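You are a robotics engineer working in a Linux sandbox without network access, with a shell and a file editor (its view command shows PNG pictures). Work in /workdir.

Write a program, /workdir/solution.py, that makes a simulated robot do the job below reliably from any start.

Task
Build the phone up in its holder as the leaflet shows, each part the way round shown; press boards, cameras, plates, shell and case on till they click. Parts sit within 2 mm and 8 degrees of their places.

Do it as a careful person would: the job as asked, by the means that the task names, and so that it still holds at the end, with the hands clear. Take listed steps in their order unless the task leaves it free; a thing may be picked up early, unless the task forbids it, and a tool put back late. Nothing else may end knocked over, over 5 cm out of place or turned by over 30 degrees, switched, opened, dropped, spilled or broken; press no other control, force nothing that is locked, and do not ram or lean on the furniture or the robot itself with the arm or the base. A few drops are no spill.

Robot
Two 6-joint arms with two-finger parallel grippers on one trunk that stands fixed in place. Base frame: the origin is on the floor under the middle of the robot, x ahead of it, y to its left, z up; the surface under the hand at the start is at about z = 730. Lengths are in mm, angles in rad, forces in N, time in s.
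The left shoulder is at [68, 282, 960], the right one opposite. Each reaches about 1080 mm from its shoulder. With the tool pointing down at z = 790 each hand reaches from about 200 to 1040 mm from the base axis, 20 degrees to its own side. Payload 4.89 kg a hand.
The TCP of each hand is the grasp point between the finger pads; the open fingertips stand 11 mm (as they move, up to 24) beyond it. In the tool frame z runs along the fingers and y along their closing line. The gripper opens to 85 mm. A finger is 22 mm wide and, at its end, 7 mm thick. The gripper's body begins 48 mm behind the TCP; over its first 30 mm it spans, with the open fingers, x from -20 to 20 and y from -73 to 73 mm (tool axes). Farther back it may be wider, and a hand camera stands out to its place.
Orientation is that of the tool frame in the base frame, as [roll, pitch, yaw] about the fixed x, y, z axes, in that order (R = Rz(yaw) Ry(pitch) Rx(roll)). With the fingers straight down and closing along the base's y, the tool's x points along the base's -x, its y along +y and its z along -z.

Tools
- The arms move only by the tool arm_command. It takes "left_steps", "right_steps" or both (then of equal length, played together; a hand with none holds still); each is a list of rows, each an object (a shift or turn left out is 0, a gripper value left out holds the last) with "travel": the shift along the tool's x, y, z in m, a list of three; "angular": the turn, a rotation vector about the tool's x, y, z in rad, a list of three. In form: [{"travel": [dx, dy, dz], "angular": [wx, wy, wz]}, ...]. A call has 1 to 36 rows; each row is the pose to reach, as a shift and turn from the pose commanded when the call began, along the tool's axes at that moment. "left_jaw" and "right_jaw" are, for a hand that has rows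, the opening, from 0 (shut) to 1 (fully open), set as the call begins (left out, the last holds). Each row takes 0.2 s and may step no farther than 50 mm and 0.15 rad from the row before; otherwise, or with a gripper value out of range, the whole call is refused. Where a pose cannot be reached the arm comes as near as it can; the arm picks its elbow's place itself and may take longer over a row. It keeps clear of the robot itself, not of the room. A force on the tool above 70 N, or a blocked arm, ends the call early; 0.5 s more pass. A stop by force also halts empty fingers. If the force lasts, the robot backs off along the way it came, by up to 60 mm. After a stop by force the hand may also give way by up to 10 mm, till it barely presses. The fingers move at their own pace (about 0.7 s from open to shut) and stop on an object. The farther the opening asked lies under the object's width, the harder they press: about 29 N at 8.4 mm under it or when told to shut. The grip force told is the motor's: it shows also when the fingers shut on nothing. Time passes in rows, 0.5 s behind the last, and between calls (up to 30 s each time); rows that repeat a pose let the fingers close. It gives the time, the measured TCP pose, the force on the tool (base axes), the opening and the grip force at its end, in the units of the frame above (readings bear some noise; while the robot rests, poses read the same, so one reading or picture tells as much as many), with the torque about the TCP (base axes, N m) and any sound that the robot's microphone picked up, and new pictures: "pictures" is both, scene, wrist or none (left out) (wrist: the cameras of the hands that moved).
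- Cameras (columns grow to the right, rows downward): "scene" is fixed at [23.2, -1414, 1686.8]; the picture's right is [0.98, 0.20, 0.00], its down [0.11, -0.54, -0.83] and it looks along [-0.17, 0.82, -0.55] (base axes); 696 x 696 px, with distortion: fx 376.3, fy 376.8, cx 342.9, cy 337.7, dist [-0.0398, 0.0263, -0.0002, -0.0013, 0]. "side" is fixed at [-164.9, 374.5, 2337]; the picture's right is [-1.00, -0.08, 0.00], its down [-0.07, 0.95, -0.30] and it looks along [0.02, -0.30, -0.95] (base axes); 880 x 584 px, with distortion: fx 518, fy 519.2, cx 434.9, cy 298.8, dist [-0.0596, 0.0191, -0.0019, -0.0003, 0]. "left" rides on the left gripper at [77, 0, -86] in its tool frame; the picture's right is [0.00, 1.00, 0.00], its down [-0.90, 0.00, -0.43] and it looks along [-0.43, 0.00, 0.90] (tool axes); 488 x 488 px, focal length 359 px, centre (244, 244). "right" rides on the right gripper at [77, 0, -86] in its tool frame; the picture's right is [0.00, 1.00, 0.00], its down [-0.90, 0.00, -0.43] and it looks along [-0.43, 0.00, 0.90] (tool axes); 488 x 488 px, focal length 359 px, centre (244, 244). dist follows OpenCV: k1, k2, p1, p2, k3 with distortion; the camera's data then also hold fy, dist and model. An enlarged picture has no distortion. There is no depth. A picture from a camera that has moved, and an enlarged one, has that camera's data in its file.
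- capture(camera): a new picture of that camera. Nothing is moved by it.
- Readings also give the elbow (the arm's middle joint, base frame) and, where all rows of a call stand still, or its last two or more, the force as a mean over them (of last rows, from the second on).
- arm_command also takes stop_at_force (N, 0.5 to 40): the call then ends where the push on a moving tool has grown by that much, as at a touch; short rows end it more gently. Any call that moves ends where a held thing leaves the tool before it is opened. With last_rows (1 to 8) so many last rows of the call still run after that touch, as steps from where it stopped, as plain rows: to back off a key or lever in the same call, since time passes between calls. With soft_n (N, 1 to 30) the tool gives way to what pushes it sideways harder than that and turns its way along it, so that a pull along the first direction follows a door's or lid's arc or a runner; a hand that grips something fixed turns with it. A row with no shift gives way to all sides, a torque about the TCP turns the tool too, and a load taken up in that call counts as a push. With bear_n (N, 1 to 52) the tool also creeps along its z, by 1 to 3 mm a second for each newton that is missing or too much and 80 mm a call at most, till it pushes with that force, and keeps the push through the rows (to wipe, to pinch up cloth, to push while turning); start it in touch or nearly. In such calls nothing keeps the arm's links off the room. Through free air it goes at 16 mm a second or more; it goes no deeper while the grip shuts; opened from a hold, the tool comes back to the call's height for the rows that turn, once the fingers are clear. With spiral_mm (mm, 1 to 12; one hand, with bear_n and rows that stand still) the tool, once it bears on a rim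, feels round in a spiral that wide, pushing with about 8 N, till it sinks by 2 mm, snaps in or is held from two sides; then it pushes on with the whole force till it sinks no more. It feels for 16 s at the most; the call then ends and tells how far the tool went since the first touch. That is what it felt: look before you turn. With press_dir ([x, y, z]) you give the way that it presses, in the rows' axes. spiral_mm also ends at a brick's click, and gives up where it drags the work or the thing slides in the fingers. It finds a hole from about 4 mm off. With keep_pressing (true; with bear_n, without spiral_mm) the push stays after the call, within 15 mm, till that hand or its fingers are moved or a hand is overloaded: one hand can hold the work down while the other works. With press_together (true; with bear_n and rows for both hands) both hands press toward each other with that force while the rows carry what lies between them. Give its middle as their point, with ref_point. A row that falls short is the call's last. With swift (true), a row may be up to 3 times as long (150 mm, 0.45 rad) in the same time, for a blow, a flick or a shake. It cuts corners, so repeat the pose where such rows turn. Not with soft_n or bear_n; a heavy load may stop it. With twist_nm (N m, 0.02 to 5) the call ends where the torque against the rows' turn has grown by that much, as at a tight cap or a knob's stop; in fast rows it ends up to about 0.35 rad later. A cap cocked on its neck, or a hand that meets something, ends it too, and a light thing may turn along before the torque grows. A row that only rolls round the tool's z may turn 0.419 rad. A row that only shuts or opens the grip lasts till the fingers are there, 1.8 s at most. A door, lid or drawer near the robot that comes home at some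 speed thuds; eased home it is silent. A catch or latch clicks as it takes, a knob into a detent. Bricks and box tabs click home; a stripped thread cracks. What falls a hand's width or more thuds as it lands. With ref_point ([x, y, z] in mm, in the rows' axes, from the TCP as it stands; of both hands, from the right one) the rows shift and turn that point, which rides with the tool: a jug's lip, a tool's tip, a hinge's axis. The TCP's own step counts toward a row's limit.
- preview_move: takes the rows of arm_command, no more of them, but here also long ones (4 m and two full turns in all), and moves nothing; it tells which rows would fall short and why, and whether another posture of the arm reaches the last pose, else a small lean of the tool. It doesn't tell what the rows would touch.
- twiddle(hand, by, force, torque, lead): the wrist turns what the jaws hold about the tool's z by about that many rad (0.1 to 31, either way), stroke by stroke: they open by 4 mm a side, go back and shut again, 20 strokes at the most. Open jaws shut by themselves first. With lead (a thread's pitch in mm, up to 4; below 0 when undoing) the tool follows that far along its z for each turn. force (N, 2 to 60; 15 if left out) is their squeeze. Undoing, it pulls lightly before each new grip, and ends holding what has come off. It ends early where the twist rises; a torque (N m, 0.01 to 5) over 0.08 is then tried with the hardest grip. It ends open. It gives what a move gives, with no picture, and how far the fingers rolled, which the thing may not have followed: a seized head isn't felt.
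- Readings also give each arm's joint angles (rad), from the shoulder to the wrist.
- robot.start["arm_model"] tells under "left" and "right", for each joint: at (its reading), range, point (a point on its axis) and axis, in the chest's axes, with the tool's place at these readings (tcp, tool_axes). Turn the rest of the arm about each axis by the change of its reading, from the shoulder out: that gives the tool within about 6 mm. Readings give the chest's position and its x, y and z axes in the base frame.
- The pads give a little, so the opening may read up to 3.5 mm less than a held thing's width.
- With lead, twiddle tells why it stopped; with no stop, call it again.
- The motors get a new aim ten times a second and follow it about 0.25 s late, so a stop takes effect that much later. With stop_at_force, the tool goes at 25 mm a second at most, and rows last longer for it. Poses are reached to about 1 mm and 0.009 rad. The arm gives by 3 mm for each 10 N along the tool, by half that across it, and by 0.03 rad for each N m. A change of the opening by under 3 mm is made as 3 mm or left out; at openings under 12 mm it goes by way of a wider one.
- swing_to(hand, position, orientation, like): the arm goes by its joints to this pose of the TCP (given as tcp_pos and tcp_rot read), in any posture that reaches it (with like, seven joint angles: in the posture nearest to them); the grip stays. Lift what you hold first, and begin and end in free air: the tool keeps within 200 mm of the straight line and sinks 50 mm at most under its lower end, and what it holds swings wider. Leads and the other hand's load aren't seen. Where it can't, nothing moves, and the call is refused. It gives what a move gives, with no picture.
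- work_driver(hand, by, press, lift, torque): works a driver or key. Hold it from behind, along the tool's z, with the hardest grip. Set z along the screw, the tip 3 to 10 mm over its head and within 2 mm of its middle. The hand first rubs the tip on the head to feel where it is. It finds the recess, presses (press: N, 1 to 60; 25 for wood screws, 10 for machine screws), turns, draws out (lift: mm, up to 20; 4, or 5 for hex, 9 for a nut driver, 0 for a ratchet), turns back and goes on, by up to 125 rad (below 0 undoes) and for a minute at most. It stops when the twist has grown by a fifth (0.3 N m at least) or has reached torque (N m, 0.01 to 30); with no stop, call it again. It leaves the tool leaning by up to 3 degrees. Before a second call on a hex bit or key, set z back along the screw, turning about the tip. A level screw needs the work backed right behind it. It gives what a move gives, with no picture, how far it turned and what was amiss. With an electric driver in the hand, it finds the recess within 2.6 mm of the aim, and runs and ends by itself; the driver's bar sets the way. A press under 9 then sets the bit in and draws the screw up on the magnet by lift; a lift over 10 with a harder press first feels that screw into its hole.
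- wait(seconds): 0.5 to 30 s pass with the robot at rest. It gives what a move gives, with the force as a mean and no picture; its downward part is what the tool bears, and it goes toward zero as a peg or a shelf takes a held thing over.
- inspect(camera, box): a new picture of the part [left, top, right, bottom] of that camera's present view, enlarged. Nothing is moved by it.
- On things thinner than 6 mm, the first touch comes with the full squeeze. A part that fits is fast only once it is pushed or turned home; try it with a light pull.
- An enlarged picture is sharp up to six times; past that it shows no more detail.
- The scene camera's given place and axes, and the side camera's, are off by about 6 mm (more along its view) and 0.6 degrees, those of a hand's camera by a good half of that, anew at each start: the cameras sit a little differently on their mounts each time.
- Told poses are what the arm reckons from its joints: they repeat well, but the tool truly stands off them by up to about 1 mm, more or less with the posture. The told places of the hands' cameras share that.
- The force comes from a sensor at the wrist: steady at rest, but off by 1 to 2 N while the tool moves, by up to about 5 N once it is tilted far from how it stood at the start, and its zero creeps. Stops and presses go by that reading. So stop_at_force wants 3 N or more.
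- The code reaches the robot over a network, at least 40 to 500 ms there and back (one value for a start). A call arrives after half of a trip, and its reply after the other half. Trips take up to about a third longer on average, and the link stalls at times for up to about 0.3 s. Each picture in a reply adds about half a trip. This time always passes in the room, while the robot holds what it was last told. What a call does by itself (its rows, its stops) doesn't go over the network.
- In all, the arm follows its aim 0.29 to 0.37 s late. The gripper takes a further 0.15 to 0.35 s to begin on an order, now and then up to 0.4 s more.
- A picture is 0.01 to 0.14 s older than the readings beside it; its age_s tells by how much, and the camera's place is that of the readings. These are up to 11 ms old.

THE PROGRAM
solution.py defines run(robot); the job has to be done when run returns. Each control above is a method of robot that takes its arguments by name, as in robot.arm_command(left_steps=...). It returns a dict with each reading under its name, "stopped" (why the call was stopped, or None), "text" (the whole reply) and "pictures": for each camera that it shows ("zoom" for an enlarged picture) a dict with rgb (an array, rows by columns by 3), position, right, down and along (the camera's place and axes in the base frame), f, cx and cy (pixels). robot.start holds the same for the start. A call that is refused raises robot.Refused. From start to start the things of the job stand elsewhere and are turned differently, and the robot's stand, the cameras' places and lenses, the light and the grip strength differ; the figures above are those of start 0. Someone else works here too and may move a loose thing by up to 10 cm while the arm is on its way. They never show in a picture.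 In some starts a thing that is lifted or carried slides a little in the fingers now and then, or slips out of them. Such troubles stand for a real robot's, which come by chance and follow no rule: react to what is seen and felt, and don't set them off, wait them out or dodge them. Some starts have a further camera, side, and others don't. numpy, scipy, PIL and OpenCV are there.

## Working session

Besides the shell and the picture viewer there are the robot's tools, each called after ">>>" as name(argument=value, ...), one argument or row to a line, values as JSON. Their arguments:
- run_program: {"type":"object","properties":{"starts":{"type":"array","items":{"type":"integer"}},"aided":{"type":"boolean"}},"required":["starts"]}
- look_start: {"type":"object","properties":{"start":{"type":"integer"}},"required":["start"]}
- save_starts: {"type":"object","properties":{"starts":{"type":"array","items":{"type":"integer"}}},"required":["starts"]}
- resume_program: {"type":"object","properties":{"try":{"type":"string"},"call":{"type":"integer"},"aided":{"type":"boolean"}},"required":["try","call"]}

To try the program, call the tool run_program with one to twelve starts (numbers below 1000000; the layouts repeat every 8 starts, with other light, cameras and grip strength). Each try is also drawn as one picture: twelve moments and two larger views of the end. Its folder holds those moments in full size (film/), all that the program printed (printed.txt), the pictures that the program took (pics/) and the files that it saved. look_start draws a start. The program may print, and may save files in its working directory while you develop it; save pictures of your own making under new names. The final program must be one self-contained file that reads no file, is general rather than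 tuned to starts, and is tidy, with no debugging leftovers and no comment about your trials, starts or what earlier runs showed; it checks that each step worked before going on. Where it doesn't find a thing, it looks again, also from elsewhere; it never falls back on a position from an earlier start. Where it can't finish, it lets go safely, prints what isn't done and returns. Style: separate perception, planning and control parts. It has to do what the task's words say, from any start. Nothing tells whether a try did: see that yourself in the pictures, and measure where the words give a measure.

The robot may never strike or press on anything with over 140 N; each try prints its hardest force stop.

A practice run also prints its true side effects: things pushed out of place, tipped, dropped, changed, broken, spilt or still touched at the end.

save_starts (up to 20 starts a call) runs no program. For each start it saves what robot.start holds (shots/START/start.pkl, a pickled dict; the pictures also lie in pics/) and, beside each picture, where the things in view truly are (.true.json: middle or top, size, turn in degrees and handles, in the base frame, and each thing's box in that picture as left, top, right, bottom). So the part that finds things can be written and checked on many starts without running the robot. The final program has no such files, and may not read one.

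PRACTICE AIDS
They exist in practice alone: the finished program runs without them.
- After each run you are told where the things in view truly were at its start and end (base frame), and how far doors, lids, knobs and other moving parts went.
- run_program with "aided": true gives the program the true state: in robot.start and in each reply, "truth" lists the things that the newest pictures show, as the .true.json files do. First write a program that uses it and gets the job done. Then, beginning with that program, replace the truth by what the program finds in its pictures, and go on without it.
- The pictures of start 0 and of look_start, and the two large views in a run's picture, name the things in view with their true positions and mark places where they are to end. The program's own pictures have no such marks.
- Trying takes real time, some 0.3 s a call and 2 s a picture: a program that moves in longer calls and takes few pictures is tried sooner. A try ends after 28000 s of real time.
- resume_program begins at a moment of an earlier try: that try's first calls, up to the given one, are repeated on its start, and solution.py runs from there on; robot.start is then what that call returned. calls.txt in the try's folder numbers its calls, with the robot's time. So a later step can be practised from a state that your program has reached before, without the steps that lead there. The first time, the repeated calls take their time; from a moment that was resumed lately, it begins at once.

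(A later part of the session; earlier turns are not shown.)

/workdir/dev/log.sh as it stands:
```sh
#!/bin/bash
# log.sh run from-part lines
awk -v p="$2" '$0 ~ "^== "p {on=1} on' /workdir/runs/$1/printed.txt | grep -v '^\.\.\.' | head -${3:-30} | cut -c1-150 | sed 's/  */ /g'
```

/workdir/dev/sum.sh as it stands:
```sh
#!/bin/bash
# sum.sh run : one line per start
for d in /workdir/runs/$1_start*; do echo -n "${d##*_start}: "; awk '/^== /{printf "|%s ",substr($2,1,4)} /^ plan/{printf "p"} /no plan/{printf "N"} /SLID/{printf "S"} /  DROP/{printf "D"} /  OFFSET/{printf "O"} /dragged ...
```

```bash
cd /workdir; dev/sum.sh 037 | cut -c1-420; dev/log.sh 037_start61 SIM 45 | cut -c1-170
```

```text
60: |main p*|larg p*|smal p*|vibr p.|earp p.|char pp*|loud pp.|batt p.|boar p!pp*|ante pp*|rear p.*|SIM pp>15>-1|bump p.* [645,97]
61: |main pp*|larg p*|smal p*|vibr p.|earp pp.|char p*|loud p.|batt p.|boar pp*|ante p*|rear p.*|SIM p!p!ppp!p!p!p!p!p!p!p!p!p!p!p!p!p!p!Nn!Nn!Nn!p!p!
   Stopped: the SIM carrier could not be fitted. Not done: SIM carrier, bumper case. [5920,3795]
62: |main p*|larg p*|smal p*|vibr p.|earp ppp.|char p*|loud pp.|batt p.|boar p*|ante p*|rear p*|SIM p>13>-1|bump p.* [599,83]
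63: |main p*|larg p*|smal p*|vibr p.|earp pp.|char p!pp*|loud p.|batt p.|boar pp*|ante p*|rear p.*|SIM pp!pL!ppp!p!p!p!p!Nn!p!p!p!p!p!Nn!p!p!p!p!p!p!p!
   Stopped: the SIM carrier could not be fitted. Not done: SIM carrier, bumper case. [5204,3176]
64: |main p*|larg p*|smal p*|vibr p.|earp p.|char ppNnrNnrNnrpp*|loud p.|batt p.|boar pp*|ante p*|rear pL!p.*|SIM p!pL!ppS>15>-0|bump p.* [737,145]
65: |main pLp*|larg p*|smal p*|vibr p.|earp p!p.|char pp*|loud p.|batt p.|boar pp*|ante p*|rear p.*|SIM p!pp>14>-0|bump p.* [641,93]
66: |main pp*|larg p*|smal p*|vibr p.|earp p.|char p*|loud p.|batt p.|boar p*|ante p*|rear p.*|SIM p!pp>-0|bump p.* [579,82]
67: |main p*|larg p*|smal p*|vibr p.|earp p.|char pp*|loud pp.|batt p.|boar pp*|ante p*|rear p*|SIM pp>-1|bump p.* [597,90]
68: |main p*|larg p*|smal p*|vibr p.|earp p.|char pp*|loud pp.|batt p.|boar pp*|ante pp*|rear p.*|SIM pp>-1|bump p.* [628,90]
69: |main pp*|larg p*|smal p*|vibr p.|earp pp.|char p!p*|loud p.|batt p.|boar pp*|ante p*|rear p.*|SIM p>14>-1|bump p.* [591,92]
70: |main p*|larg pS*|smal p*|vibr pS.|earp p!ppp.|char p*|loud pp.|batt p.|boar p*|ante p*|rear p.*|SIM p>14>-1|bump p.* [620,87]
71: |main p*|larg p*|smal p*|vibr p.|earp pp.|char pp*|loud p.|batt p.|boar pp*|ante p!p.........pp*|rear p.*|SIM pp>14>-1|bump p.* [723,99]
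== SIM carrier (call 496, cpu 83)
 #503 measure 0.75/0.75/0.83 [ 49.8 -250. -10.4] [0. 0. 0.]
 plan 3.3 w 14.3 bite 4.0 slack 2.5 at [-8.4 0. -1.7] pick -0/-12 -> [-32. 39. 3.] -0/-12
 #506 follow 0.64/0.85 [-0.31 -0.02 0.02] [-0.1 0.8 0.1] open 19.2
 #511 gripped 0.62/0.83 [1.02 0.08 0.31] [ 8. -0.8 1. ] open 14.8
 #511 T: tcp-aim [0.59 0.69 0.01] F [-1.6 -1.3 0.7] open 14.8 
Trying again: the SIM carrier lies askew between the fingers.
 #520 measure 0.72/0.72/0.85 [ 49.7 -249.6 -9.7] [-0. -0. 0.1]
 plan 4.1 w 14.3 bite 2.2 slack 2.5 at [-9.1 0. -0.4] pick 0/0 -> [-32. 39. 3.] -0/0
 #523 follow 0.65/0.85 [ 0.31 -0.14 0.08] [ 0.1 -0.2 0.3] open 19.2
 #527 T: tcp-aim [-0.28 0.75 0.71] F [-0.9 1.8 2.8] open 8.8 
Trying again: the fingers did not close on the SIM carrier.
 #536 measure 0.75/0.75/0.56 [ 49.9 -244.9 -10.9] [-62.5 -0.1 0.7]
 #544 measure 0.74/0.74/0.58 [ 50.1 -244.9 -10.8] [-62.5 -0.1 0.6]
 #550 measure 0.07/0.07/0.28 [ 67.5 -184.5 -5.2] [ 20.7 -21.4 109.7]
 #560 measure 0.32/0.00/0.81 [ 56.3 -147.2 -10.3] [ 0.1 -180. -0. ]
 #568 measure 0.36/0.00/0.87 [-131.7 -159.2 -5.6] [ -0. -180. -0.]
 #576 measure 0.38/0.00/0.87 [-131.7 -159.3 -5.6] [ -0. 180. -0.]
 #584 measure 0.29/0.00/0.53 [11.1 79.6 -4.7] [ 1.9 -150.4 -1.5]
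 #590 measure 0.29/0.00/0.70 [-13.8 75.3 4.1] [ 119.4 -119.2 15.5]
 #598 measure 0.35/0.00/0.79 [ 40.7 140.5 -3. ] [ -0.7 138.5 -1.9]
 #604 measure 0.21/0.21/0.28 [ 37.4 140.2 -12. ] [-2.5 30.8 -0.5]
 #614 measure 0.39/0.00/0.76 [-172.8 126.4 -17.3] [-127.2 -127.4 -0. ]
 #622 measure 0.75/0.75/0.60 [ 50. -244.9 -10.7] [-62.5 0. 0.6]
 #628 measure 0.01/0.00/0.80 [ 56.2 -181.2 -5.7] [-130.1 124.4 -0. ]
 #628 T: tcp-aim [ 0.42 -0.46 -0.03] F [-0.8 -0.2 1.4] open 85.2 
 #632 T: tcp-aim [ 0.75 -0.92 0.08] F [-0.5 0.5 1.1] open 85.2 
 #632 measure 0.42/0.00/0.78 [ 75.5 -272.9 -17.8] [ 0.1 -180. -0. ]
 #640 measure 0.17/0.17/0.26 [ 60.7 -178.4 -12.3] [ -0. 0. -90.1]
 #640 T: tcp-aim [ 0.85 -0.75 0.3 ] F [-0.7 0.4 0.9] open 85.2 
 #644 T: tcp-aim [ 0.65 -0.66 0.24] F [-0.3 1.6 0. ] open 85.2 
 #644 measure 0.42/0.00/0.79 [ 75.4 -272.8 -18.1] [-180. -0.1 0. ]
 #652 measure 0.26/0.00/0.83 [ 56.6 -147.3 -7.7] [ -0.3 180. -0. ]
 #658 measure 0.37/0.00/0.73 [ 79.5 -126.5 -17.2] [-127.3 127.2 0. ]
 #664 measure 0.22/0.00/0.77 [ -45.1 -120.6 -11.5] [141. -0.5 1.5]
 #670 measure 0.21/0.00/0.58 [ -31.6 -123.8 -11.9] [ 127.3 -127.2 0. ]
 #678 measure 0.37/0.00/0.82 [-131.6 -159.2 -5.8] [180. 0.1 -0. ]
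 #686 measure 0.28/0.00/0.83 [-127.4 -236.5 -6. ] [ 127.2 -127.4 0. ]
 #694 measure 0.39/0.00/0.82 [-172.9 -268.5 -17.7] [127.2 127.4 0. ]
 #702 measure 0.35/0.00/0.84 [-127.4 -163.6 -5.7] [ 127.3 -127.3 0. ]
 #710 measure 0.39/0.00/0.84 [-148.5 -159.4 -5.8] [180. 0. 0.]
 #718 measure 0.39/0.00/0.73 [-173.1 -126.5 -17.5] [ 127.3 -127.2 0. ]
 #726 measure 0.44/0.00/0.42 [17.3 51.3 8.3] [ 112.2 -111.9 -27.4]
 #732 measure 0.39/0.00/0.49 [17.2 49.9 8.6] [-110.7 -111.6 27.4]
 #740 measure 0.35/0.00/0.78 [ 40.7 140.4 -3. ] [ -0.4 137.7 -1.5]
```

```bash
cd /workdir; dev/log.sh 037_start63 SIM 45 | cut -c1-170
```

```text
== SIM carrier (call 520, cpu 96)
 #529 measure 0.74/0.74/0.90 [ 55.2 -250.7 -9.8] [ 0. 0. -3.2]
 plan 1.5 w 14.3 bite 4.0 slack 1.7 at [ 0. 0. -2.2] pick -3/0 -> [ 51. -250. -10.] 0/0
 #532 follow 0.77/0.92 [ 0.76 -0.04 0.08] [-0. -0.6 -0.1] open 17.6
 #537 gripped 0.67/0.77 [0.19 0.03 0.04] [-0.1 0.4 0.2] open 14.4
 #540 in_hand 0.95 open 14.4
 drop 0.0 left -0.1 [ 0.1 -0.9 0.5] [ 0.02 0.16 -0.1 ]
 #551 measure 0.76/0.76/0.88 [ 50.6 -250.2 -10.3] [0. 0. 0.]
 plan 3.3 w 14.3 bite 4.0 slack 2.5 at [-8.4 0. -1.7] pick 0/-12 -> [-32. 39. 3.] 0/-12
 #554 follow 0.71/0.89 [-0.49 0.01 -0.03] [ 0.1 0.6 -0. ] open 19.2
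 #559 gripped 0.61/0.85 [ 1.06 -0.04 0.22] [-6.4 -0.2 -1.3] open 14.7
 #559 T: tcp-aim [ 0.41 -0.09 0.41] F [-0.7 -0.8 2.8] open 14.7 
Trying again: the SIM carrier lies askew between the fingers.
 #568 measure 0.75/0.75/0.89 [ 50.3 -249.9 -9.9] [-0. -0. 0.3]
 plan 4.1 w 14.3 bite 2.2 slack 2.5 at [-9.1 0. -0.4] pick 0/0 -> [-32. 39. 3.] 0/0
 #571 follow 0.71/0.92 [0.02 0.02 0.08] [ 0.1 -0.1 0.1] open 19.2
 #574 stopped in row 5 (right hand): the held thing left the tool; the commanded pose is now the measured one
 #575 T: tcp-aim [0. 0.9 0.9] F [-0.7 1.3 1.4] open 9.1 
Trying again: the fingers did not close on the SIM carrier.
 #584 measure 0.77/0.77/0.75 [ 50.6 -244.4 -11.3] [-54.5 0.2 -0. ]
 plan 4.8 w 22.9 bite 4.0 slack 2.5 at [ 0. -3.1 1.4] pick -90/16 -> [ 52. -250. -3.] 0/-20
 #588 follow 0.61/0.84 [-0.12 0.15 0.48] [ 0.2 -0.3 0.3] open 27.5
 #593 gripped 0.64/0.83 [0.04 0.1 0.01] [ 2.4 -0.2 0.1] open 23.2
 #596 in_hand 0.82 open 23.2
 drop 0.0 left -0.0 [-0.8 -1.1 1. ] [-0.09 -0.01 0.02]
 #607 measure 0.69/0.69/0.54 [ 50.7 -250. -1.5] [-69.2 -69.4 69.4]
 #613 measure 0.44/0.00/0.72 [ 61.3 -184.2 -39.4] [ -0.8 137.2 -4.3]
 #617 measure 0.43/0.00/0.82 [ 42.5 -251.1 -4.9] [ -2.7 -143.1 1.9]
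 #625 measure 0.46/0.00/0.71 [ 61.5 -146.1 -39.7] [ 0.6 137.2 2.6]
 #634 measure 0.35/0.00/0.79 [-168.8 -122.2 -15. ] [ 0.1 -180. -0. ]
 #640 measure 0.49/0.00/0.49 [ 11.3 80.2 -11.9] [ -0.1 -180. 0. ]
 #644 measure 0.51/0.00/0.49 [ 11.3 80.3 -12.2] [ 0. -180. -0.]
 #648 measure 0.41/0.00/0.54 [-11.9 80.3 -13.2] [-180. 0.1 0. ]
 #652 measure 0.52/0.00/0.51 [-12.1 80.4 -16.1] [-180. -0. 0.]
 #656 measure 0.34/0.00/0.65 [18.1 57.9 12.2] [ 127.5 -127.1 -0. ]
 #662 measure 0.35/0.00/0.70 [ 38.6 140.1 -20.1] [ -0.2 180. -0. ]
 #670 measure 0.40/0.00/0.84 [ 57.2 -183.8 -33.8] [180. 0. 0.]
 #674 measure 0.40/0.00/0.85 [ 57.1 -183.6 -30.9] [-180. -0.1 -0. ]
 #674 T: tcp-aim [-0.01 -0.07 -0.19] F [-1.2 -0.4 -0.4] open 85.1 
 #678 measure 0.39/0.00/0.81 [ 67.5 -274.1 -12.6] [ -0.2 -169.4 -60.7]
 #684 measure 0.42/0.00/0.83 [ 42.2 -251.9 -4.4] [ -3.1 -142.9 2.2]
 #684 T: tcp-aim [-0.28 -0.01 0.07] F [ 0. -0.6 -0.3] open 85.1 
 #688 measure 0.42/0.00/0.80 [ 79.2 -268.1 -17. ] [-127.2 -127.3 -0. ]
 #694 measure 0.41/0.00/0.83 [ 56.8 -146.4 -34. ] [ 0.1 -180. 0. ]
 #698 measure 0.39/0.00/0.84 [ 57. -146.4 -30.8] [180. 0.2 -0. ]
```

```bash
cd /workdir; for s in 61 63; do echo "#### $s"; awk '/^== SIM/{f=1} f' runs/037_start$s/printed.txt | awk '/ measure /{split($3,a,"/"); if (a[2]<0.55) next} /T: tcp-aim/{next} {print}' | cut -c1-130 | awk 'NR>12' | head -62; done
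```

```text
#### 61
 #622 measure 0.75/0.75/0.60 [  50.  -244.9  -10.7] [-62.5   0.    0.6]
  #747 right hand out of reach, approached as far as the arm can: row 11 (row 11: joint 3 at its end (1 is at the shoulder); short
  #749 right hand out of reach, approached as far as the arm can: row 1 (row 1: joint 3 at its end (1 is at the shoulder); short b
  #754 right hand out of reach, approached as far as the arm can: row 12 (row 12: joint 3 at its end (1 is at the shoulder); short
  #756 right hand out of reach, approached as far as the arm can: row 2 (row 2: joint 3 at its end (1 is at the shoulder); short b
 plan 4.5 w 22.9 bite 4.0 slack 2.5 at [ 0.  -3.3  0.7] pick -90/16 -> [  52. -250.   -3.] -0/-12
 #771 follow 0.63/0.68 [-0.18  0.01  0.27] [ 0.2  0.2 -0.4] open 28.4
 #776 gripped 0.58/0.64 [0.11 0.13 0.02] [ 0.3  0.9 -0.8] open 23.2
 #779 in_hand 0.82  open 23.2
  drop 0.0 left 0.7 [-1.3 -0.4  1.1] [-0.03 -0.76 -0.01]
 #790 measure 0.69/0.69/0.48 [  50.8 -249.6   -1.2] [-68.9 -69.9  69.9]
  #976 right hand out of reach, approached as far as the arm can: row 5 (row 5: joint 3 at its end (1 is at the shoulder); short b
  #978 right hand out of reach, approached as far as the arm can: row 1 (row 1: joint 3 at its end (1 is at the shoulder); short b
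  #983 right hand out of reach, approached as far as the arm can: row 12 (row 12: joint 3 at its end (1 is at the shoulder); short
  #985 right hand out of reach, approached as far as the arm can: row 2 (row 2: joint 3 at its end (1 is at the shoulder); short b
 plan 0.0 w 22.9 bite 4.0 slack 2.5 at [ 0.  -3.2  0.7] pick 1/0 -> [-134.    0.  -13.] -0/0
 #1014 follow 0.65/0.43 [-0.13  0.02  0.06] [-0.4 -0.1  0.1] open 27.6
 #1019 gripped 0.53/0.45 [ 0.17  0.18 -0.32] [-0.6  0.2  0.6] open 23.2
 #1022 in_hand 0.93  open 23.2
  drop 0.0 left 1.3 [-2.  -0.6  5.9] [-0.03 -1.31  0.44]
 #1034 measure 0.73/0.73/0.14 [-135.2   -0.2  -10.7] [-69.2 -69.4  69.4]
  #1175 right hand out of reach, approached as far as the arm can: row 8 (row 8: joint 3 at its end (1 is at the shoulder); short 
  #1184 right hand out of reach, approached as far as the arm can: row 5 (row 5: joint 3 at its end (1 is at the shoulder); short 
  #1186 right hand out of reach, approached as far as the arm can: row 1 (row 1: joint 3 at its end (1 is at the shoulder); short 
 plan 7.1 w 14.3 bite 6.3 slack 2.5 at [-1.4  0.  -2.6] pick 0/-45 -> [-134.   -0.   -9.] -0/50
 #1230 follow 0.61/0.66 [-1.71 -2.07 -2.34] [ 0.5  1.3 -0.4] open 19.6
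Trying again: the SIM carrier no longer lies where it was.
  #1453 right hand out of reach, approached as far as the arm can: row 8 (row 8: joint 3 at its end (1 is at the shoulder); short 
  #1458 right hand out of reach, approached as far as the arm can: row 12 (row 12: joint 3 at its end (1 is at the shoulder); shor
  #1460 right hand out of reach, approached as far as the arm can: row 2 (row 2: joint 3 at its end (1 is at the shoulder); short 
 plan 14.6 w 14.3 bite 3.1 slack 2.5 at [ 0.   0.  -5.1] pick -90/-50 -> [-135.    1.   -9.] 90/55
 #1469 follow 0.35/0.78 [ 0.32 -1.63 -0.39] [ 0.1 -0.   0.1] open 19.2
Trying again: the fingers met something beside the SIM carrier.
  #1680 right hand out of reach, approached as far as the arm can: row 8 (row 8: joint 3 at its end (1 is at the shoulder); short 
  #1697 right hand out of reach, approached as far as the arm can: row 12 (row 12: joint 3 at its end (1 is at the shoulder); shor
  #1699 right hand out of reach, approached as far as the arm can: row 1 (row 1: joint 3 at its end (1 is at the shoulder); short 
 plan 13.9 w 14.3 bite 3.7 slack 2.5 at [-1.4  0.  -5.4] pick -0/55 -> [-96.  -0.  -9.] -0/-50
 #1713 follow 0.23/0.75 [-0.16 -0.05  0.23] [0.8 0.1 1.1] open 19.2
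Trying again: the SIM carrier no longer lies where it was.
  #1947 right hand out of reach, approached as far as the arm can: row 8 (row 8: joint 3 at its end (1 is at the shoulder); short 
  #1952 right hand out of reach, approached as far as the arm can: row 12 (row 12: joint 3 at its end (1 is at the shoulder); shor
  #1954 right hand out of reach, approached as far as the arm can: row 2 (row 2: joint 3 at its end (1 is at the shoulder); short 
 plan 16.1 w 14.3 bite 3.2 slack 2.5 at [-2.1  0.  -5.7] pick -0/55 -> [-96.  -0.  -9.] -0/-50
 #1964 follow 0.33/0.73 [-0.05 -0.4   0.07] [ 0.6 -0.   0. ] open 18.8
Trying again: the SIM carrier no longer lies where it was.
  #2226 right hand out of reach, approached as far as the arm can: row 11 (row 11: joint 3 at its end (1 is at the shoulder); shor
  #2228 right hand out of reach, approached as far as the arm can: row 1 (row 1: joint 3 at its end (1 is at the shoulder); short 
  #2233 right hand out of reach, approached as far as the arm can: row 12 (row 12: joint 3 at its end (1 is at the shoulder); shor
  #2235 right hand out of reach, approached as far as the arm can: row 2 (row 2: joint 3 at its end (1 is at the shoulder); short 
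 plan 15.0 w 14.3 bite 3.1 slack 2.5 at [ 1.4  0.  -5.7] pick 90/55 -> [-96.   0.  -9.] -0/-50
 #2243 follow 0.21/0.87 [-0.21  4.36 -0.41] [ 0.1 -0.1 -0.9] open 19.6
Trying again: the SIM carrier no longer lies where it was.
  #2489 right hand out of reach, approached as far as the arm can: row 8 (row 8: joint 3 at its end (1 is at the shoulder); short 
  #2494 right hand out of reach, approached as far as the arm can: row 12 (row 12: joint 3 at its end (1 is at the shoulder); shor
  #2496 right hand out of reach, approached as far as the arm can: row 2 (row 2: joint 3 at its end (1 is at the shoulder); short 
 plan 16.0 w 14.3 bite 3.1 slack 2.5 at [-0.   0.  -5.1] pick -90/-50 -> [-135.    1.   -9.] 90/55
 #2503 follow 0.33/0.82 [-0.34  0.15 -0.41] [-0.  0.  0.] open 18.8
Trying again: the fingers met something beside the SIM carrier.
  #2732 right hand out of reach, approached as far as the arm can: row 8 (row 8: joint 3 at its end (1 is at the shoulder); short 
  #2737 right hand out of reach, approached as far as the arm can: row 12 (row 12: joint 3 at its end (1 is at the shoulder); shor
  #2739 right hand out of reach, approached as far as the arm can: row 2 (row 2: joint 3 at its end (1 is at the shoulder); short 
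 plan 17.6 w 14.3 bite 3.2 slack 2.5 at [-2.1  0.  -5.7] pick -0/55 -> [-96.  -0.  -9.] -0/-50
#### 63
 #568 measure 0.75/0.75/0.89 [  50.3 -249.9   -9.9] [-0.  -0.   0.3]
 plan 4.1 w 14.3 bite 2.2 slack 2.5 at [-9.1  0.  -0.4] pick 0/0 -> [-32.  39.   3.] 0/0
 #571 follow 0.71/0.92 [0.02 0.02 0.08] [ 0.1 -0.1  0.1] open 19.2
  #574 stopped in row 5 (right hand): the held thing left the tool; the commanded pose is now the measured one
Trying again: the fingers did not close on the SIM carrier.
 #584 measure 0.77/0.77/0.75 [  50.6 -244.4  -11.3] [-54.5   0.2  -0. ]
 plan 4.8 w 22.9 bite 4.0 slack 2.5 at [ 0.  -3.1  1.4] pick -90/16 -> [  52. -250.   -3.] 0/-20
 #588 follow 0.61/0.84 [-0.12  0.15  0.48] [ 0.2 -0.3  0.3] open 27.5
 #593 gripped 0.64/0.83 [0.04 0.1  0.01] [ 2.4 -0.2  0.1] open 23.2
 #596 in_hand 0.82  open 23.2
  drop 0.0 left -0.0 [-0.8 -1.1  1. ] [-0.09 -0.01  0.02]
 #607 measure 0.69/0.69/0.54 [  50.7 -250.    -1.5] [-69.2 -69.4  69.4]
  #762 right hand out of reach, approached as far as the arm can: row 5 (row 5: joint 3 at its end (1 is at the shoulder); short b
  #764 right hand out of reach, approached as far as the arm can: row 1 (row 1: joint 3 at its end (1 is at the shoulder); short b
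  #769 right hand out of reach, approached as far as the arm can: row 11 (row 11: joint 3 at its end (1 is at the shoulder); short
  #771 right hand out of reach, approached as far as the arm can: row 2 (row 2: joint 3 at its end (1 is at the shoulder); short b
 plan 0.0 w 22.9 bite 4.0 slack 2.5 at [ 0.  -3.2  0.7] pick 0/0 -> [-134.    0.  -13.] 0/0
 #789 follow 0.66/0.52 [ 0.09 -0.04 -0.55] [-0.2 -0.1 -0. ] open 28.5
 #794 gripped 0.60/0.50 [-0.03 -0.06 -0.78] [ 0.2 -0.1  0.6] open 23.2
 #797 in_hand 0.95  open 23.2
  drop 0.0 left -0.0 [ 0.2 -0.5  0.3] [ 0.53  0.03 -0.53]
 #809 measure 0.70/0.70/0.11 [-135.2    0.5  -11. ] [-69.3 -69.3  69.3]
  #916 right hand out of reach, approached as far as the arm can: row 5 (row 5: joint 3 at its end (1 is at the shoulder); short b
  #918 right hand out of reach, approached as far as the arm can: row 1 (row 1: joint 3 at its end (1 is at the shoulder); short b
  #923 right hand out of reach, approached as far as the arm can: row 12 (row 12: joint 3 at its end (1 is at the shoulder); short
  #925 right hand out of reach, approached as far as the arm can: row 2 (row 2: joint 3 at its end (1 is at the shoulder); short b
 plan 14.0 w 14.3 bite 3.7 slack 2.5 at [ 1.4  0.  -5.4] pick 0/55 -> [-136.    1.   -9.] -45/-50
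 #986 follow 0.31/0.84 [ 0.04 -0.1   0.06] [ 0.3 -0.   0.6] open 19.2
Trying again: the fingers met something beside the SIM carrier.
  #1209 right hand out of reach, approached as far as the arm can: row 11 (row 11: joint 3 at its end (1 is at the shoulder); shor
  #1211 right hand out of reach, approached as far as the arm can: row 1 (row 1: joint 3 at its end (1 is at the shoulder); short 
  #1216 right hand out of reach, approached as far as the arm can: row 12 (row 12: joint 3 at its end (1 is at the shoulder); shor
  #1218 right hand out of reach, approached as far as the arm can: row 2 (row 2: joint 3 at its end (1 is at the shoulder); short 
 plan 13.7 w 14.3 bite 3.5 slack 2.5 at [-0.   0.  -4.8] pick -90/-50 -> [-135.   -1.   -9.] -90/55
 #1231 follow 0.34/0.84 [-0.23  0.   -0.28] [-0.  0.  0.] open 18.9
Trying again: the fingers met something beside the SIM carrier.
  #1435 right hand out of reach, approached as far as the arm can: row 11 (row 11: joint 3 at its end (1 is at the shoulder); shor
  #1437 right hand out of reach, approached as far as the arm can: row 1 (row 1: joint 3 at its end (1 is at the shoulder); short 
  #1442 right hand out of reach, approached as far as the arm can: row 12 (row 12: joint 3 at its end (1 is at the shoulder); shor
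  #1444 right hand out of reach, approached as far as the arm can: row 2 (row 2: joint 3 at its end (1 is at the shoulder); short 
 plan 14.6 w 22.9 bite 3.6 slack 2.5 at [ 0.   1.4 -5.4] pick 0/-28 -> [-134.    0.  -13.] 0/50
 #1452 follow 0.55/0.79 [ 0.6   0.18 -0.26] [ 0.2 -0.4 -0.3] open 28.5
Trying again: the fingers did not close on the SIM carrier.
  #1646 right hand out of reach, approached as far as the arm can: row 11 (row 11: joint 3 at its end (1 is at the shoulder); shor
  #1648 right hand out of reach, approached as far as the arm can: row 1 (row 1: joint 3 at its end (1 is at the shoulder); short 
  #1653 right hand out of reach, approached as far as the arm can: row 12 (row 12: joint 3 at its end (1 is at the shoulder); shor
  #1655 right hand out of reach, approached as far as the arm can: row 2 (row 2: joint 3 at its end (1 is at the shoulder); short 
 plan 11.7 w 22.9 bite 5.1 slack 2.5 at [ 0.   0.  -0.6] pick -0/-19 -> [-135.   -1.  -13.] -90/55
 #1676 follow 0.51/0.78 [-1.62  0.03 -0.04] [-0.3  0.1  0.1] open 28.0
Trying again: the fingers did not close on the SIM carrier.
  #1882 right hand out of reach, approached as far as the arm can: row 11 (row 11: joint 3 at its end (1 is at the shoulder); shor
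  #1884 right hand out of reach, approached as far as the arm can: row 1 (row 1: joint 3 at its end (1 is at the shoulder); short 
  #1889 right hand out of reach, approached as far as the arm can: row 11 (row 11: joint 3 at its end (1 is at the shoulder); shor
  #1891 right hand out of reach, approached as far as the arm can: row 1 (row 1: joint 3 at its end (1 is at the shoulder); short 
 plan 9.9 w 22.9 bite 6.3 slack 2.5 at [ 0.  -1.4  2.9] pick -0/-17 -> [-135.   -1.  -13.] -90/55
 #1918 follow 0.54/0.76 [-1.35 -0.94  1.12] [-0.2  0.2  0.2] open 28.5
Trying again: the fingers did not close on the SIM carrier.
  #2126 right hand out of reach, approached as far as the arm can: row 11 (row 11: joint 3 at its end (1 is at the shoulder); shor
  #2128 right hand out of reach, approached as far as the arm can: row 1 (row 1: joint 3 at its end (1 is at the shoulder); short 
  #2133 right hand out of reach, approached as far as the arm can: row 12 (row 12: joint 3 at its end (1 is at the shoulder); shor
  #2135 right hand out of reach, approached as far as the arm can: row 2 (row 2: joint 3 at its end (1 is at the shoulder); short 
 no plan
```

```bash
cd /workdir; cat dev/src/10_models.py dev/src/25_finding.py
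```

```text
# ======================================================================================
# Models
# ======================================================================================
# A thing's frame has its origin under its middle. For a phone part the right way round it is
# parallel to the chassis's frame: y towards the camera end, x away from the SIM slot, z up.

Prism = namedtuple('Prism', 'x y sx sy z0 z1 colour corner fillet traced face', defaults=(0.0, 0.0, True, None))
Prism.__doc__ = """An upright prism on a rounded rectangle; with z0 == z1, a mark on top of one.

With a face (one of the LIES) it is given in that turned frame, and shows only while that frame is upright.
"""

LIES = [turn(axis, quarters * np.pi / 2) for axis, quarters in ((EX, 0), (EX, 2), (EX, 1), (EY, 1), (EX, 3), (EY, 3))]

BLACK, DARK, GREY, LIGHT_GREY = (48, 48, 48), (66, 66, 67), (125, 125, 125), (185, 185, 185)
SILVER, WHITE = (165, 160, 150), (200, 196, 186)
GREEN, BLUE, NAVY, RED = (42, 88, 58), (44, 70, 118), (64, 84, 128), (162, 52, 46)
ORANGE, COPPER, GOLD, YELLOW, PINK = (200, 116, 37), (180, 115, 50), (200, 157, 55), (195, 143, 32), (208, 88, 140)


def mark(x, y, sx, sy, z, colour, corner=0.0):
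    return Prism(x, y, sx, sy, z, z, colour, corner)


def underside(x, y, sx, sy, colour):
    return Prism(x, -y, sx, sy, 0.0, 0.0, colour, face=LIES[1])


def disc(x, y, diameter, z0, z1, colour):
    return Prism(x, y, diameter, diameter, z0, z1, colour, diameter / 2)


def block(x, y, sx, sy, z0, z1, colour, inset=0.0):
    """A box whose sides lie in the shade, so that only the outline of its top shows well."""
    shaded = tuple(0.6 * c for c in colour)
    return [Prism(x, y, sx, sy, z0, z1, shaded, traced=False), mark(x, y, sx - inset, sy - inset, z1, colour)]


def stout_block(sx, sy, sz, colour, inset):
    """As block, for a box that may lie on any of its faces."""
    prisms = block(0, 0, sx, sy, 0, sz, colour)[:1]
    for lie in LIES:
        size, (x, y, z) = np.abs(lie[:3, :3].T) @ (sx, sy, sz), apply(inv(lie), (0, 0, sz / 2))
        prisms.append(mark(x, y, *(size[:2] - inset), z + size[2] / 2, colour)._replace(face=lie))
    return prisms


LOOKS = {
    'main board': [
        *block(0, 0, 34.2, 26.2, 0, 1.0, GREEN),
        *block(10.04, 4.53, 10.1, 11.1, 1.0, 2.2, BLACK),
        *block(10.29, -7.55, 10.5, 7.05, 1.0, 2.7, ORANGE),
        *block(-6.83, 0, 17.2, 22.9, 1.0, 2.7, SILVER),
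        underside(0, 0, 34.2, 26.2, GREEN)],
    'large camera': [
        Prism(0, 0, 13.5, 13.5, 0, 5.9, BLACK, fillet=0.4),
        disc(0, 0, 10.8, 5.9, 6.3, DARK),
        disc(0, 0, 8.75, 6.4, 6.4, (60, 60, 62)),
        disc(0, 0, 6.05, 6.9, 6.9, BLACK)],
    'small camera': [
        Prism(0, 0, 10.1, 10.1, 0, 5.6, GOLD, fillet=0.4),
        disc(0, 0, 7.55, 5.6, 6.0, BLACK)],
    'earpiece': [
        Prism(0, 0, 15.2, 7.2, 0, 5.35, RED, fillet=0.9),
        mark(0, 0, 11.27, 4.04, 5.35, DARK)],
    'vibration motor': [
        *stout_block(13.45, 7.15, 5.05, WHITE, 0.12),
        mark(0, 0, 9.1, 4.9, 5.45, LIGHT_GREY)],
    'vibration motor from afar': stout_block(13.45, 7.15, 5.05, WHITE, 0.12),
    'charging board': [
        *block(0, 0, 22.1, 18.8, 0, 1.0, BLUE),
        *block(0, 6.05, 18.1, 4.04, 1.0, 3.0, BLACK),
        *block(0, -5.36, 8.8, 7.5, 1.0, 4.3, SILVER, 0.8),
        underside(0, 0, 22.1, 18.8, BLUE)],
    'loudspeaker': [
        *stout_block(24.8, 18.8, 5.4, BLACK, 0.4),
        mark(0, 0, 18.1, 12.1, 5.7, SILVER),
        mark(0, 0, 15.06, 9.03, 5.7, DARK, 2)],
    'battery': [
        Prism(0, 0, 50.55, 62.65, 0, 6, SILVER, fillet=1.0),
        mark(0, 24.96, 46, 8, 6, ORANGE)],
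    'board shield': block(0, 0, 34.1, 26.1, 0, 1.0, SILVER) + [underside(0, 0, 34.1, 26.1, SILVER)] + [
        disc(5.515 * i, 5.02 * j, 1.95, 1.0, 1.0, BLACK) for i in (-2, -1, 0, 1, 2) for j in (-1.5, -0.5, 0.5, 1.5)],
    'antenna plate': block(0, 0, 49, 18.8, 0, 1.0, WHITE) + [underside(0, 0, 49, 18.8, WHITE)] + [
        mark(s * x, s * y, sx, sy, 1.0, COPPER) for s in (1, -1)
        for x, y, sx, sy in ((21.1, 0, 1.4, 12), (16.55, -6, 9.1, 1.4), (12, -1.5, 1.4, 9), (8, 3, 8, 1.4))],
    'rear shell': [
        Prism(0, 0, 57.2, 128.4, 0, 5.6, NAVY, 8, 0.8),
        mark(18.48, 47.65, 14.9, 29.84, 5.6, BLACK, 6)],
    'SIM carrier': [
        *block(0, 0, 22.9, 14.3, 0, 1.8, DARK),
        mark(-10.4, 0, 2.1, 14.3, 1.8, SILVER),
        mark(2.04, 0, 12.14, 8.95, 1.8, PINK),
        underside(0, 0, 22.9, 14.3, DARK),
        underside(-10.4, 0, 2.1, 14.3, SILVER)],
    'bumper case': [
        Prism(0, 0, 61, 132.2, 0, 10.6, YELLOW, 10, 0.8),
        mark(18.3, 47.1, 16, 30.5, 10.6, BLACK)],
    'chassis': [
        Prism(0, 0, 57.2, 128.4, 3.0, 3.0, GREY, 8, traced=False),
        mark(18.66, 54.29, 2.4, 7.0, 2.9, GOLD),
        mark(18.66, 40.35, 2.2, 6.0, 2.9, GOLD),
        mark(18.66, 29.61, 6.0, 2.0, 2.9, GOLD),
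        mark(0.0, 57.61, 8.0, 2.0, 2.9, GOLD),
        mark(-14.04, 20.07, 10.0, 4.0, 2.9, GOLD),
        mark(12.04, -50.88, 7.0, 3.0, 2.9, GOLD),
        mark(-13.04, -50.88, 12.0, 3.0, 2.9, GOLD),
        mark(0.0, -11.04, 40.0, 50.0, 3.0, BLACK, 2),
        Prism(-7.1, 38.94, 34.8, 26.8, 5.5, 5.5, DARK, traced=False),
        mark(4.0, 38.94, 3.15, 14.15, 5.5, GOLD)],
    'chassis from afar': [
        mark(0, 0, 57.2, 128.4, 5, GREY, 8),
        mark(0.0, -11.04, 40.0, 50.0, 3.0, BLACK, 2),
        mark(-7.1, 38.94, 36, 28, 5.5, DARK)],
    'tray': [mark(0, 0, 265, 165, 0, DARK)],
}


@dataclass(frozen=True)
class Part:
    name: str
    side: str           # the arm that handles it, and the tray that it comes on
    stand: tuple        # its pedestal, in the tray's frame
    seat: tuple         # its place, in the chassis's frame
    height: float       # of its highest point
    guide: float        # how far the walls around that place rise above it
    ways: int           # how many headings look the same
    thumb: tuple        # where the shut fingers press on it: x and y from its middle, and their pitch
    clicks: bool
    tumbles: bool = False   # stout enough to rest on a side


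PARTS = [
    Part('main board', 'left', (-2.5, -2.5), (-7.1, 38.94, 5.45), 2.7, 4.2, 1, (0, 0, 0), True),
    Part('large camera', 'left', (-92.5, -2.5), (18.66, 54.29, 3), 6.95, 3.0, 4, (5, 1, 0), True, True),
    Part('small camera', 'left', (-2.5, -57.5), (18.66, 40.35, 3), 6.65, 3.0, 4, (5, -2.5, 0), True, True),
    Part('vibration motor', 'left', (-92.5, -57.5), (18.66, 29.6, 3), 5.45, 3.0, 2, (5, -4, 0), False, True),
    Part('earpiece', 'left', (87.5, 57.5), (0, 57.6, 3), 5.35, 3.0, 2, (-4, 4, 0), False, True),
    Part('charging board', 'left', (87.5, -57.5), (-13.04, -50.88, 3), 4.35, 4.4, 1, (0, -1, -25), True),
    Part('loudspeaker', 'left', (-92.5, 57.5), (12.04, -50.88, 3), 5.6, 3.0, 2, (-4, 0, 0), False, True),
    Part('battery', 'right', (97.5, 32.5), (0, -7.7, 3), 6.0, 3.0, 1, (0, 0, 0), False),
    Part('board shield', 'left', (87.5, -2.5), (-7.1, 38.94, 9.1), 1.0, 1.0, 2, (0, 0, 0), True),
    Part('antenna plate', 'left', (-2.5, 57.5), (0, -50.88, 9.1), 1.0, 1.0, 2, (0, 0, 0), True),
    Part('rear shell', 'right', (-92.5, -2.5), (0, 0, 6.0), 5.6, 1.0, 1, (0, 0, 0), True),
    Part('SIM carrier', 'right', (97.5, -52.5), (-17.1, 38.94, 2.55), 1.8, 0.0, 1, (0, 0, 0), False),
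    Part('bumper case', 'right', (2.5, -2.5), (0, 0, 2.7), 10.6, 1.0, 1, (0, 0, 0), True),
]

SIM = PARTS[-2]

# Heights in the chassis's frame.
MAT, TRAY, PEDESTAL, FLOOR, RIBS, SAFE = -20.0, -17.0, -10.0, 3.0, 6.2, 26.0
PEDESTAL_SHARE = 0.75
CLEARING = (-135.0, -95.0)  # places along x on the free stretch of mat in front of the holder

WIDEST, PAD_HALF_WIDTH, PAD_THICKNESS = 85.0, 11.0, 7.0
WALL, SLOT_ENTRY = -28.6, 14.7    # the wall with the SIM slot; how far the carrier sticks out when it is let go
ABOVE_SLOT = box_corners((WALL, -64, 4.6), (-WALL, 64, 11.6))

# What stands in the fingers' way at the holder: x from, to, y from, to, top.
HOLDER_BLOCKS = [(-24, 24, -70, 70, 0), (-23.5, 23.5, -89, 89, -14)] + [
    (*x, *y, 2.1) for x in ((-34, -15), (15, 34)) for y in ((-70, -50), (50, 70))]
CHASSIS_BLOCKS = [(-28.6, 28.6, -64.3, 64.3, FLOOR), (-28.6, 28.6, 23.7, 64.3, 7.4), (-28.6, 28.6, -64.3, -39.1, 7.4),
                  (-28.6, -25.4, -40, 24, 7.4), (25.4, 28.6, -40, 24, 7.4)] + [
    (*x, *y, 10.1) for x in ((-25.5, -20), (6, 11.3)) for y in ((24.5, 30), (47, 53.5))] + [
    (*sorted((s * x0, s * x1)), *y, 10.1) for s in (1, -1) for x0, x1, y in (
        (24.7, 25.8, (-56, -46)), (15, 22, (-41.4, -40.3)), (15, 22, (-61.5, -60.4)))]

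def overturned(part):
    """The other lies in which a part may come to rest; the large ones don't fall far enough to turn over."""
    return LIES[1:] if part.tumbles else LIES[1:2] if SHAPES[part.name].radius < 30 else []


def scan(shape, view, z, rests, headings, cell_mm, count):
    """The best matches anywhere in a picture from above: scores and poses, with the middle at height z."""
    middle = view.ground(view.centre, z)
    step = max(1, round(cell_mm * view.scale(middle)))
    reach = len(view.rgb) // (2 * step)
    guesses = [centred(shape, turn(EZ, a) @ rest, middle) for rest in rests for a in headings]
    maps = np.array([match_map(shape, view.unhidden(), T, reach, step) for T in guesses])
    grid = np.stack(np.meshgrid(*[np.arange(-reach, reach + 1)] * 2), -1).reshape(-1, 2) * step + view.centre
    best, found = maps.max(0) * pick_pixels(view.clear, grid).reshape(maps.shape[1:]), []
    for _ in range(count):
        v, u = np.unravel_index(best.argmax(), best.shape)
        point = view.ground(view.centre + (np.array([u, v]) - reach) * step, z)
        found.append((best[v, u], centred(shape, guesses[maps[:, v, u].argmax()], point)))
        cv2.circle(best, (int(u), int(v)), int(max(shape.radius, 8) / cell_mm), -9, -1)
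    return found


def stiffness(T, frame, shifts, turns):
    """A prior at T that allows these deviations (mm and rad) along the axes of frame."""
    R = np.kron(np.eye(2), frame[:3, :3].T @ T[:3, :3])
    return T, R.T @ np.diag(1 / np.square(np.r_[shifts, turns])) @ R


def refine_flat(name, views, T):
    """The pose of a large level thing that lies at about T and at that height."""
    return levelled(refine(SHAPES[name], views, T, (12, 8, 5, 3), stiffness(T, np.eye(4), (50, 50, 0.1), (1e-3, 1e-3, 1))).pose)


def find_flat(name, view, z, headings, cell_mm):
    """A large level thing at about height z, from one picture from above."""
    shape = SHAPES[name]
    score, T = scan(shape, view, z + shape.middle[2], [np.eye(4)], headings, cell_mm, 1)[0]
    return score, refine_flat(name, [view], T)


def distant_shape(part):
    return SHAPES.get(part.name + ' from afar', SHAPES[part.name])


def glimpse(shape, view, T):
    """A part's pose from one distant picture, which tells little of its height."""
    reaches = (4, 3, 2) if shape.radius < 30 else (9, 6, 4, 2)
    sighting = refine(shape, [view], T, reaches, stiffness(T, np.eye(4), (20, 20, 3), (0.15, 0.15, 1))).framed()
    shown = view.clear[shape.paint(view, sighting.pose) > 0]
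    return sighting._replace(edges=sighting.edges * shown.sum() / max(shown.size, 1))


def search(part, view, z, any_lie=True):
    """Where the part may lie in a picture from above, the likeliest first."""
    shape, sightings = distant_shape(part), []
    cell = np.clip(shape.radius / 14, 1.1, 3.5)
    headings = np.arange(0, 2 * np.pi / part.ways - 0.01, rad(15 if shape.radius < 30 else 7.5))
    spots = scan(shape, view, z + shape.middle[2], [np.eye(4)], headings, cell, 6)
    if any_lie and overturned(part):
        spots += scan(shape, view, z + shape.middle[2], overturned(part)[:3], headings, cell, 4)
    for _, T in spots:
        guesses = leanings(shape, T, rad([-5, 0, 5]), rad([24] if shape.radius < 30 else [8, 25]))
        sightings += [max((glimpse(shape, view, G) for _, G in best_matches(shape, view, guesses, 3 * cell, cell / 2)[:3]),
                          key=Sighting.merit)]
    return sorted(sightings, key=Sighting.merit, reverse=True)


def sort_out(parts, view, z, known):
    """Poses for as many of the parts as a picture from above shows; known holds where they were last seen."""
    found = {}

    def claim(part, sighting):
        shape = SHAPES[part.name]
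        free = pick_pixels(view.clear, view.project(apply(sighting.pose, [shape.middle])))[0]
        if part not in found and free and sighting.score() > 0.85:
            found[part] = sighting.pose
            view.hide(apply(sighting.pose, shape.corners))

    parts = sorted(parts, key=lambda part: -SHAPES[part.name].radius)
    for part in parts:
        if part in known:
            sighting = glimpse(distant_shape(part), view, known[part])
            if sighting.markings > 0.3 or sighting.edges > 0.85:
                claim(part, sighting)
    for part in parts:
        if part not in found and SHAPES[part.name].radius > 12:
            claim(part, search(part, view, z, any_lie=False)[0])
    rivals = [(part, sighting) for part in parts if part not in found for sighting in search(part, view, z)]
    for rival in sorted(rivals, key=lambda rival: -rival[1].merit()):
        claim(*rival)
    return found


def measure(part, views, T, doubt):
    """The part's pose from close views, in any lie; where lies look alike, the one nearest to T.

    What else speaks against a pose, doubt(pose), is taken off its score.
    """
    shape = SHAPES[part.name]
    middle = apply(T, shape.middle)
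    best, worth = None, -np.inf
    for turns, lie in product(([0], np.arange(1, 12 // part.ways) * np.pi / 6), [np.eye(4)] + overturned(part)):
        if worth > 1.15 or any(turns) and best.score() - doubt(best.pose) > 1.2:
            break
        rest = centred(shape, levelled(T) @ lie, middle)
        guesses = leanings(shape, rest, turns, rad([20] if any(turns) else [14, 27, 42]))
        free = stereo_fit(shape, views, [T] * (not best) + guesses, 3 if best else 5).framed()
        flat = centred(shape, levelled(free.pose), apply(free.pose, shape.middle))
        level = refine(shape, views, flat, (8, 5, 3, 2), stiffness(flat, np.eye(4), (9, 9, 9), (1e-4, 1e-4, 1))).framed()
        fit = level if level.score() - doubt(level.pose) > free.score() - doubt(free.pose) - 0.06 else free
        if fit.merit() - doubt(fit.pose) > worth + 0.03:
            best, worth = fit, fit.merit() - doubt(fit.pose)
    return best


def in_place(part, views, T):
    """How well close views bear out that the part lies level at T, or a little proud of it."""
    shape = SHAPES[part.name]
    pixels = [best_shift(shape, view, T @ shift(z=0.7), 1.6, 0.2)[1] for view in views]
    starts = [centred(shape, T, meeting_point(views, pixels)[0]), T, T @ shift(z=1.5)]
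    prior = stiffness(T, T, (2 if part is SIM else 0.6, 0.6, 1.5), (0.015, 0.08 if part is SIM else 0.015, 0.03))
    return max((refine(shape, views, G, (9, 6, 4, 2), prior) for G in starts), key=Sighting.score)


def slot_filled(view, mouth):
    """Whether the SIM slot, with its middle at mouth, is closed: an open one is darker than the wall around it."""
    heights = np.arange(-2.4, 2.5, 0.2)
    slot, wall = (np.array([np.median(pick_pixels(view.channels[..., 0], view.project(apply(mouth, [(0, y, z) for y in span]))))
                            for z in heights]) for span in (np.arange(-5, 5.1), np.arange(-19, -9.9)))
    return np.convolve(slot / np.maximum(wall, 1), np.ones(7) / 7, 'valid').min() > 0.6


def find_fingers(view, tips, opening):
    """How far the fingertips stand beside the tip frame, along its x and y, from a picture of them."""
    shape = Shape([mark(side * (opening / 2 + offset), 20, width, 40, 0, colour) for side in (1, -1)
                   for offset, width, colour in ((0.82, 1.65, DARK), (4.22, 5.15, GREY))])
    front = pose((PAD_HALF_WIDTH, 0, 0), np.c_[-EY, -EZ, EX])
    fits = []
    for x in np.arange(-2, 2.1, 0.8):
        for y in np.arange(-2, 2.1, 0.8):
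            T = tips @ shift(x, y) @ front
            fits.append(refine(shape, [view], T, (7, 4, 2), stiffness(T, tips, (2, 2, 0.01), (0.01, 0.01, 0.01))))
    best = max(fits, key=lambda fit: fit.edges)
    return (inv(tips) @ best.pose @ inv(front))[:2, 3] if best.edges > 0.5 else np.zeros(2)


def follow(part, view, T, tool):
    """The pose of a part that lies at about T, from the picture taken just before gripping it."""
    shape = SHAPES[part.name]
    near = best_matches(shape, view, [T], 5, 0.4)[0][1]
    prior = stiffness(T, tool, (5, 5, 0.15), (0.02, 0.02, 0.1))
    return refine(shape, [view], near, (10, 6, 4, 3), prior)


def as_gripped(part, view, T, tool):
    """The pose of a part that has just been gripped at about T, and a copy of its shape with the edges as seen there."""
    shape = SHAPES[part.name]
    starts = [shift(*(x * tool[:3, 0])) @ T for x in (0, -0.8, 0.8)] + [best_matches(shape, view, [T], 2, 0.2)[0][1]]
    prior = stiffness(T, tool, (1.5, 1, 0.3), (0.02, 0.03, 0.02))
    sighting = max((refine(shape, [view], G, (10, 6, 4, 3), prior) for G in starts), key=Sighting.score)
    for angle in rad([-22, -11, 11, 22]):
        G = centred(shape, turn(tool[:3, 0], angle) @ T, apply(sighting.pose, shape.middle))
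        rolled = refine(shape, [view], G, (10, 6, 4, 3), stiffness(G, tool, (1.5, 1, 0.6), (0.15, 0.03, 0.02)))
        sighting = rolled if rolled.edges > sighting.edges + 0.1 else sighting
    index = shape.outline(view, sighting.pose)[2]
    points, found, _, weight = trace(shape, view, sighting.pose, 4)
    seen = apply(view.inverse @ sighting.pose, points)
    seen[:, :2] = (found - view.centre) / view.f * seen[:, 2:]
    imprint, clear = copy.copy(shape), weight > 0.7
    imprint.edges, imprint.owner, imprint.fillet = (rows[index[clear]] for rows in (shape.edges, shape.owner, shape.fillet))
    imprint.up = sighting.pose[2, :3]
    imprint.edges[:, 0] += (apply(inv(sighting.pose) @ view.pose, seen) - points)[clear]
    return sighting, imprint


def in_hand(imprint, view, T, tool):
    """The pose of a held part that was last known at T; it may have slid or swivelled between the pads."""
    still = refine(imprint, [view], T, (6, 4, 3), stiffness(T, tool, (1, 1, 0.3), (0.02, 0.03, 0.02)))
    if still.edges > 0.8:
        return still._replace(pose=T)
    middle = apply(T, imprint.middle)
    guesses = [centred(imprint, turn(tool[:3, 1], a) @ T, middle - d * EZ)
               for a in rad([0, -7, 7, -15, 15, -25, 25]) for d in (0, 1.5, 3, 6)]
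    prior = stiffness(T, tool, (2, 1, 3), (0.02, 0.2, 0.02))
    slid = max((refine(imprint, [view], G, (10, 6, 4, 3, 2), prior)
                for _, G in best_matches(imprint, view, guesses, 8, np.clip(imprint.radius / 40, 0.3, 1))[:4]), key=Sighting.score)
    return slid if slid.edges > still.edges + 0.12 else still._replace(pose=T)
```

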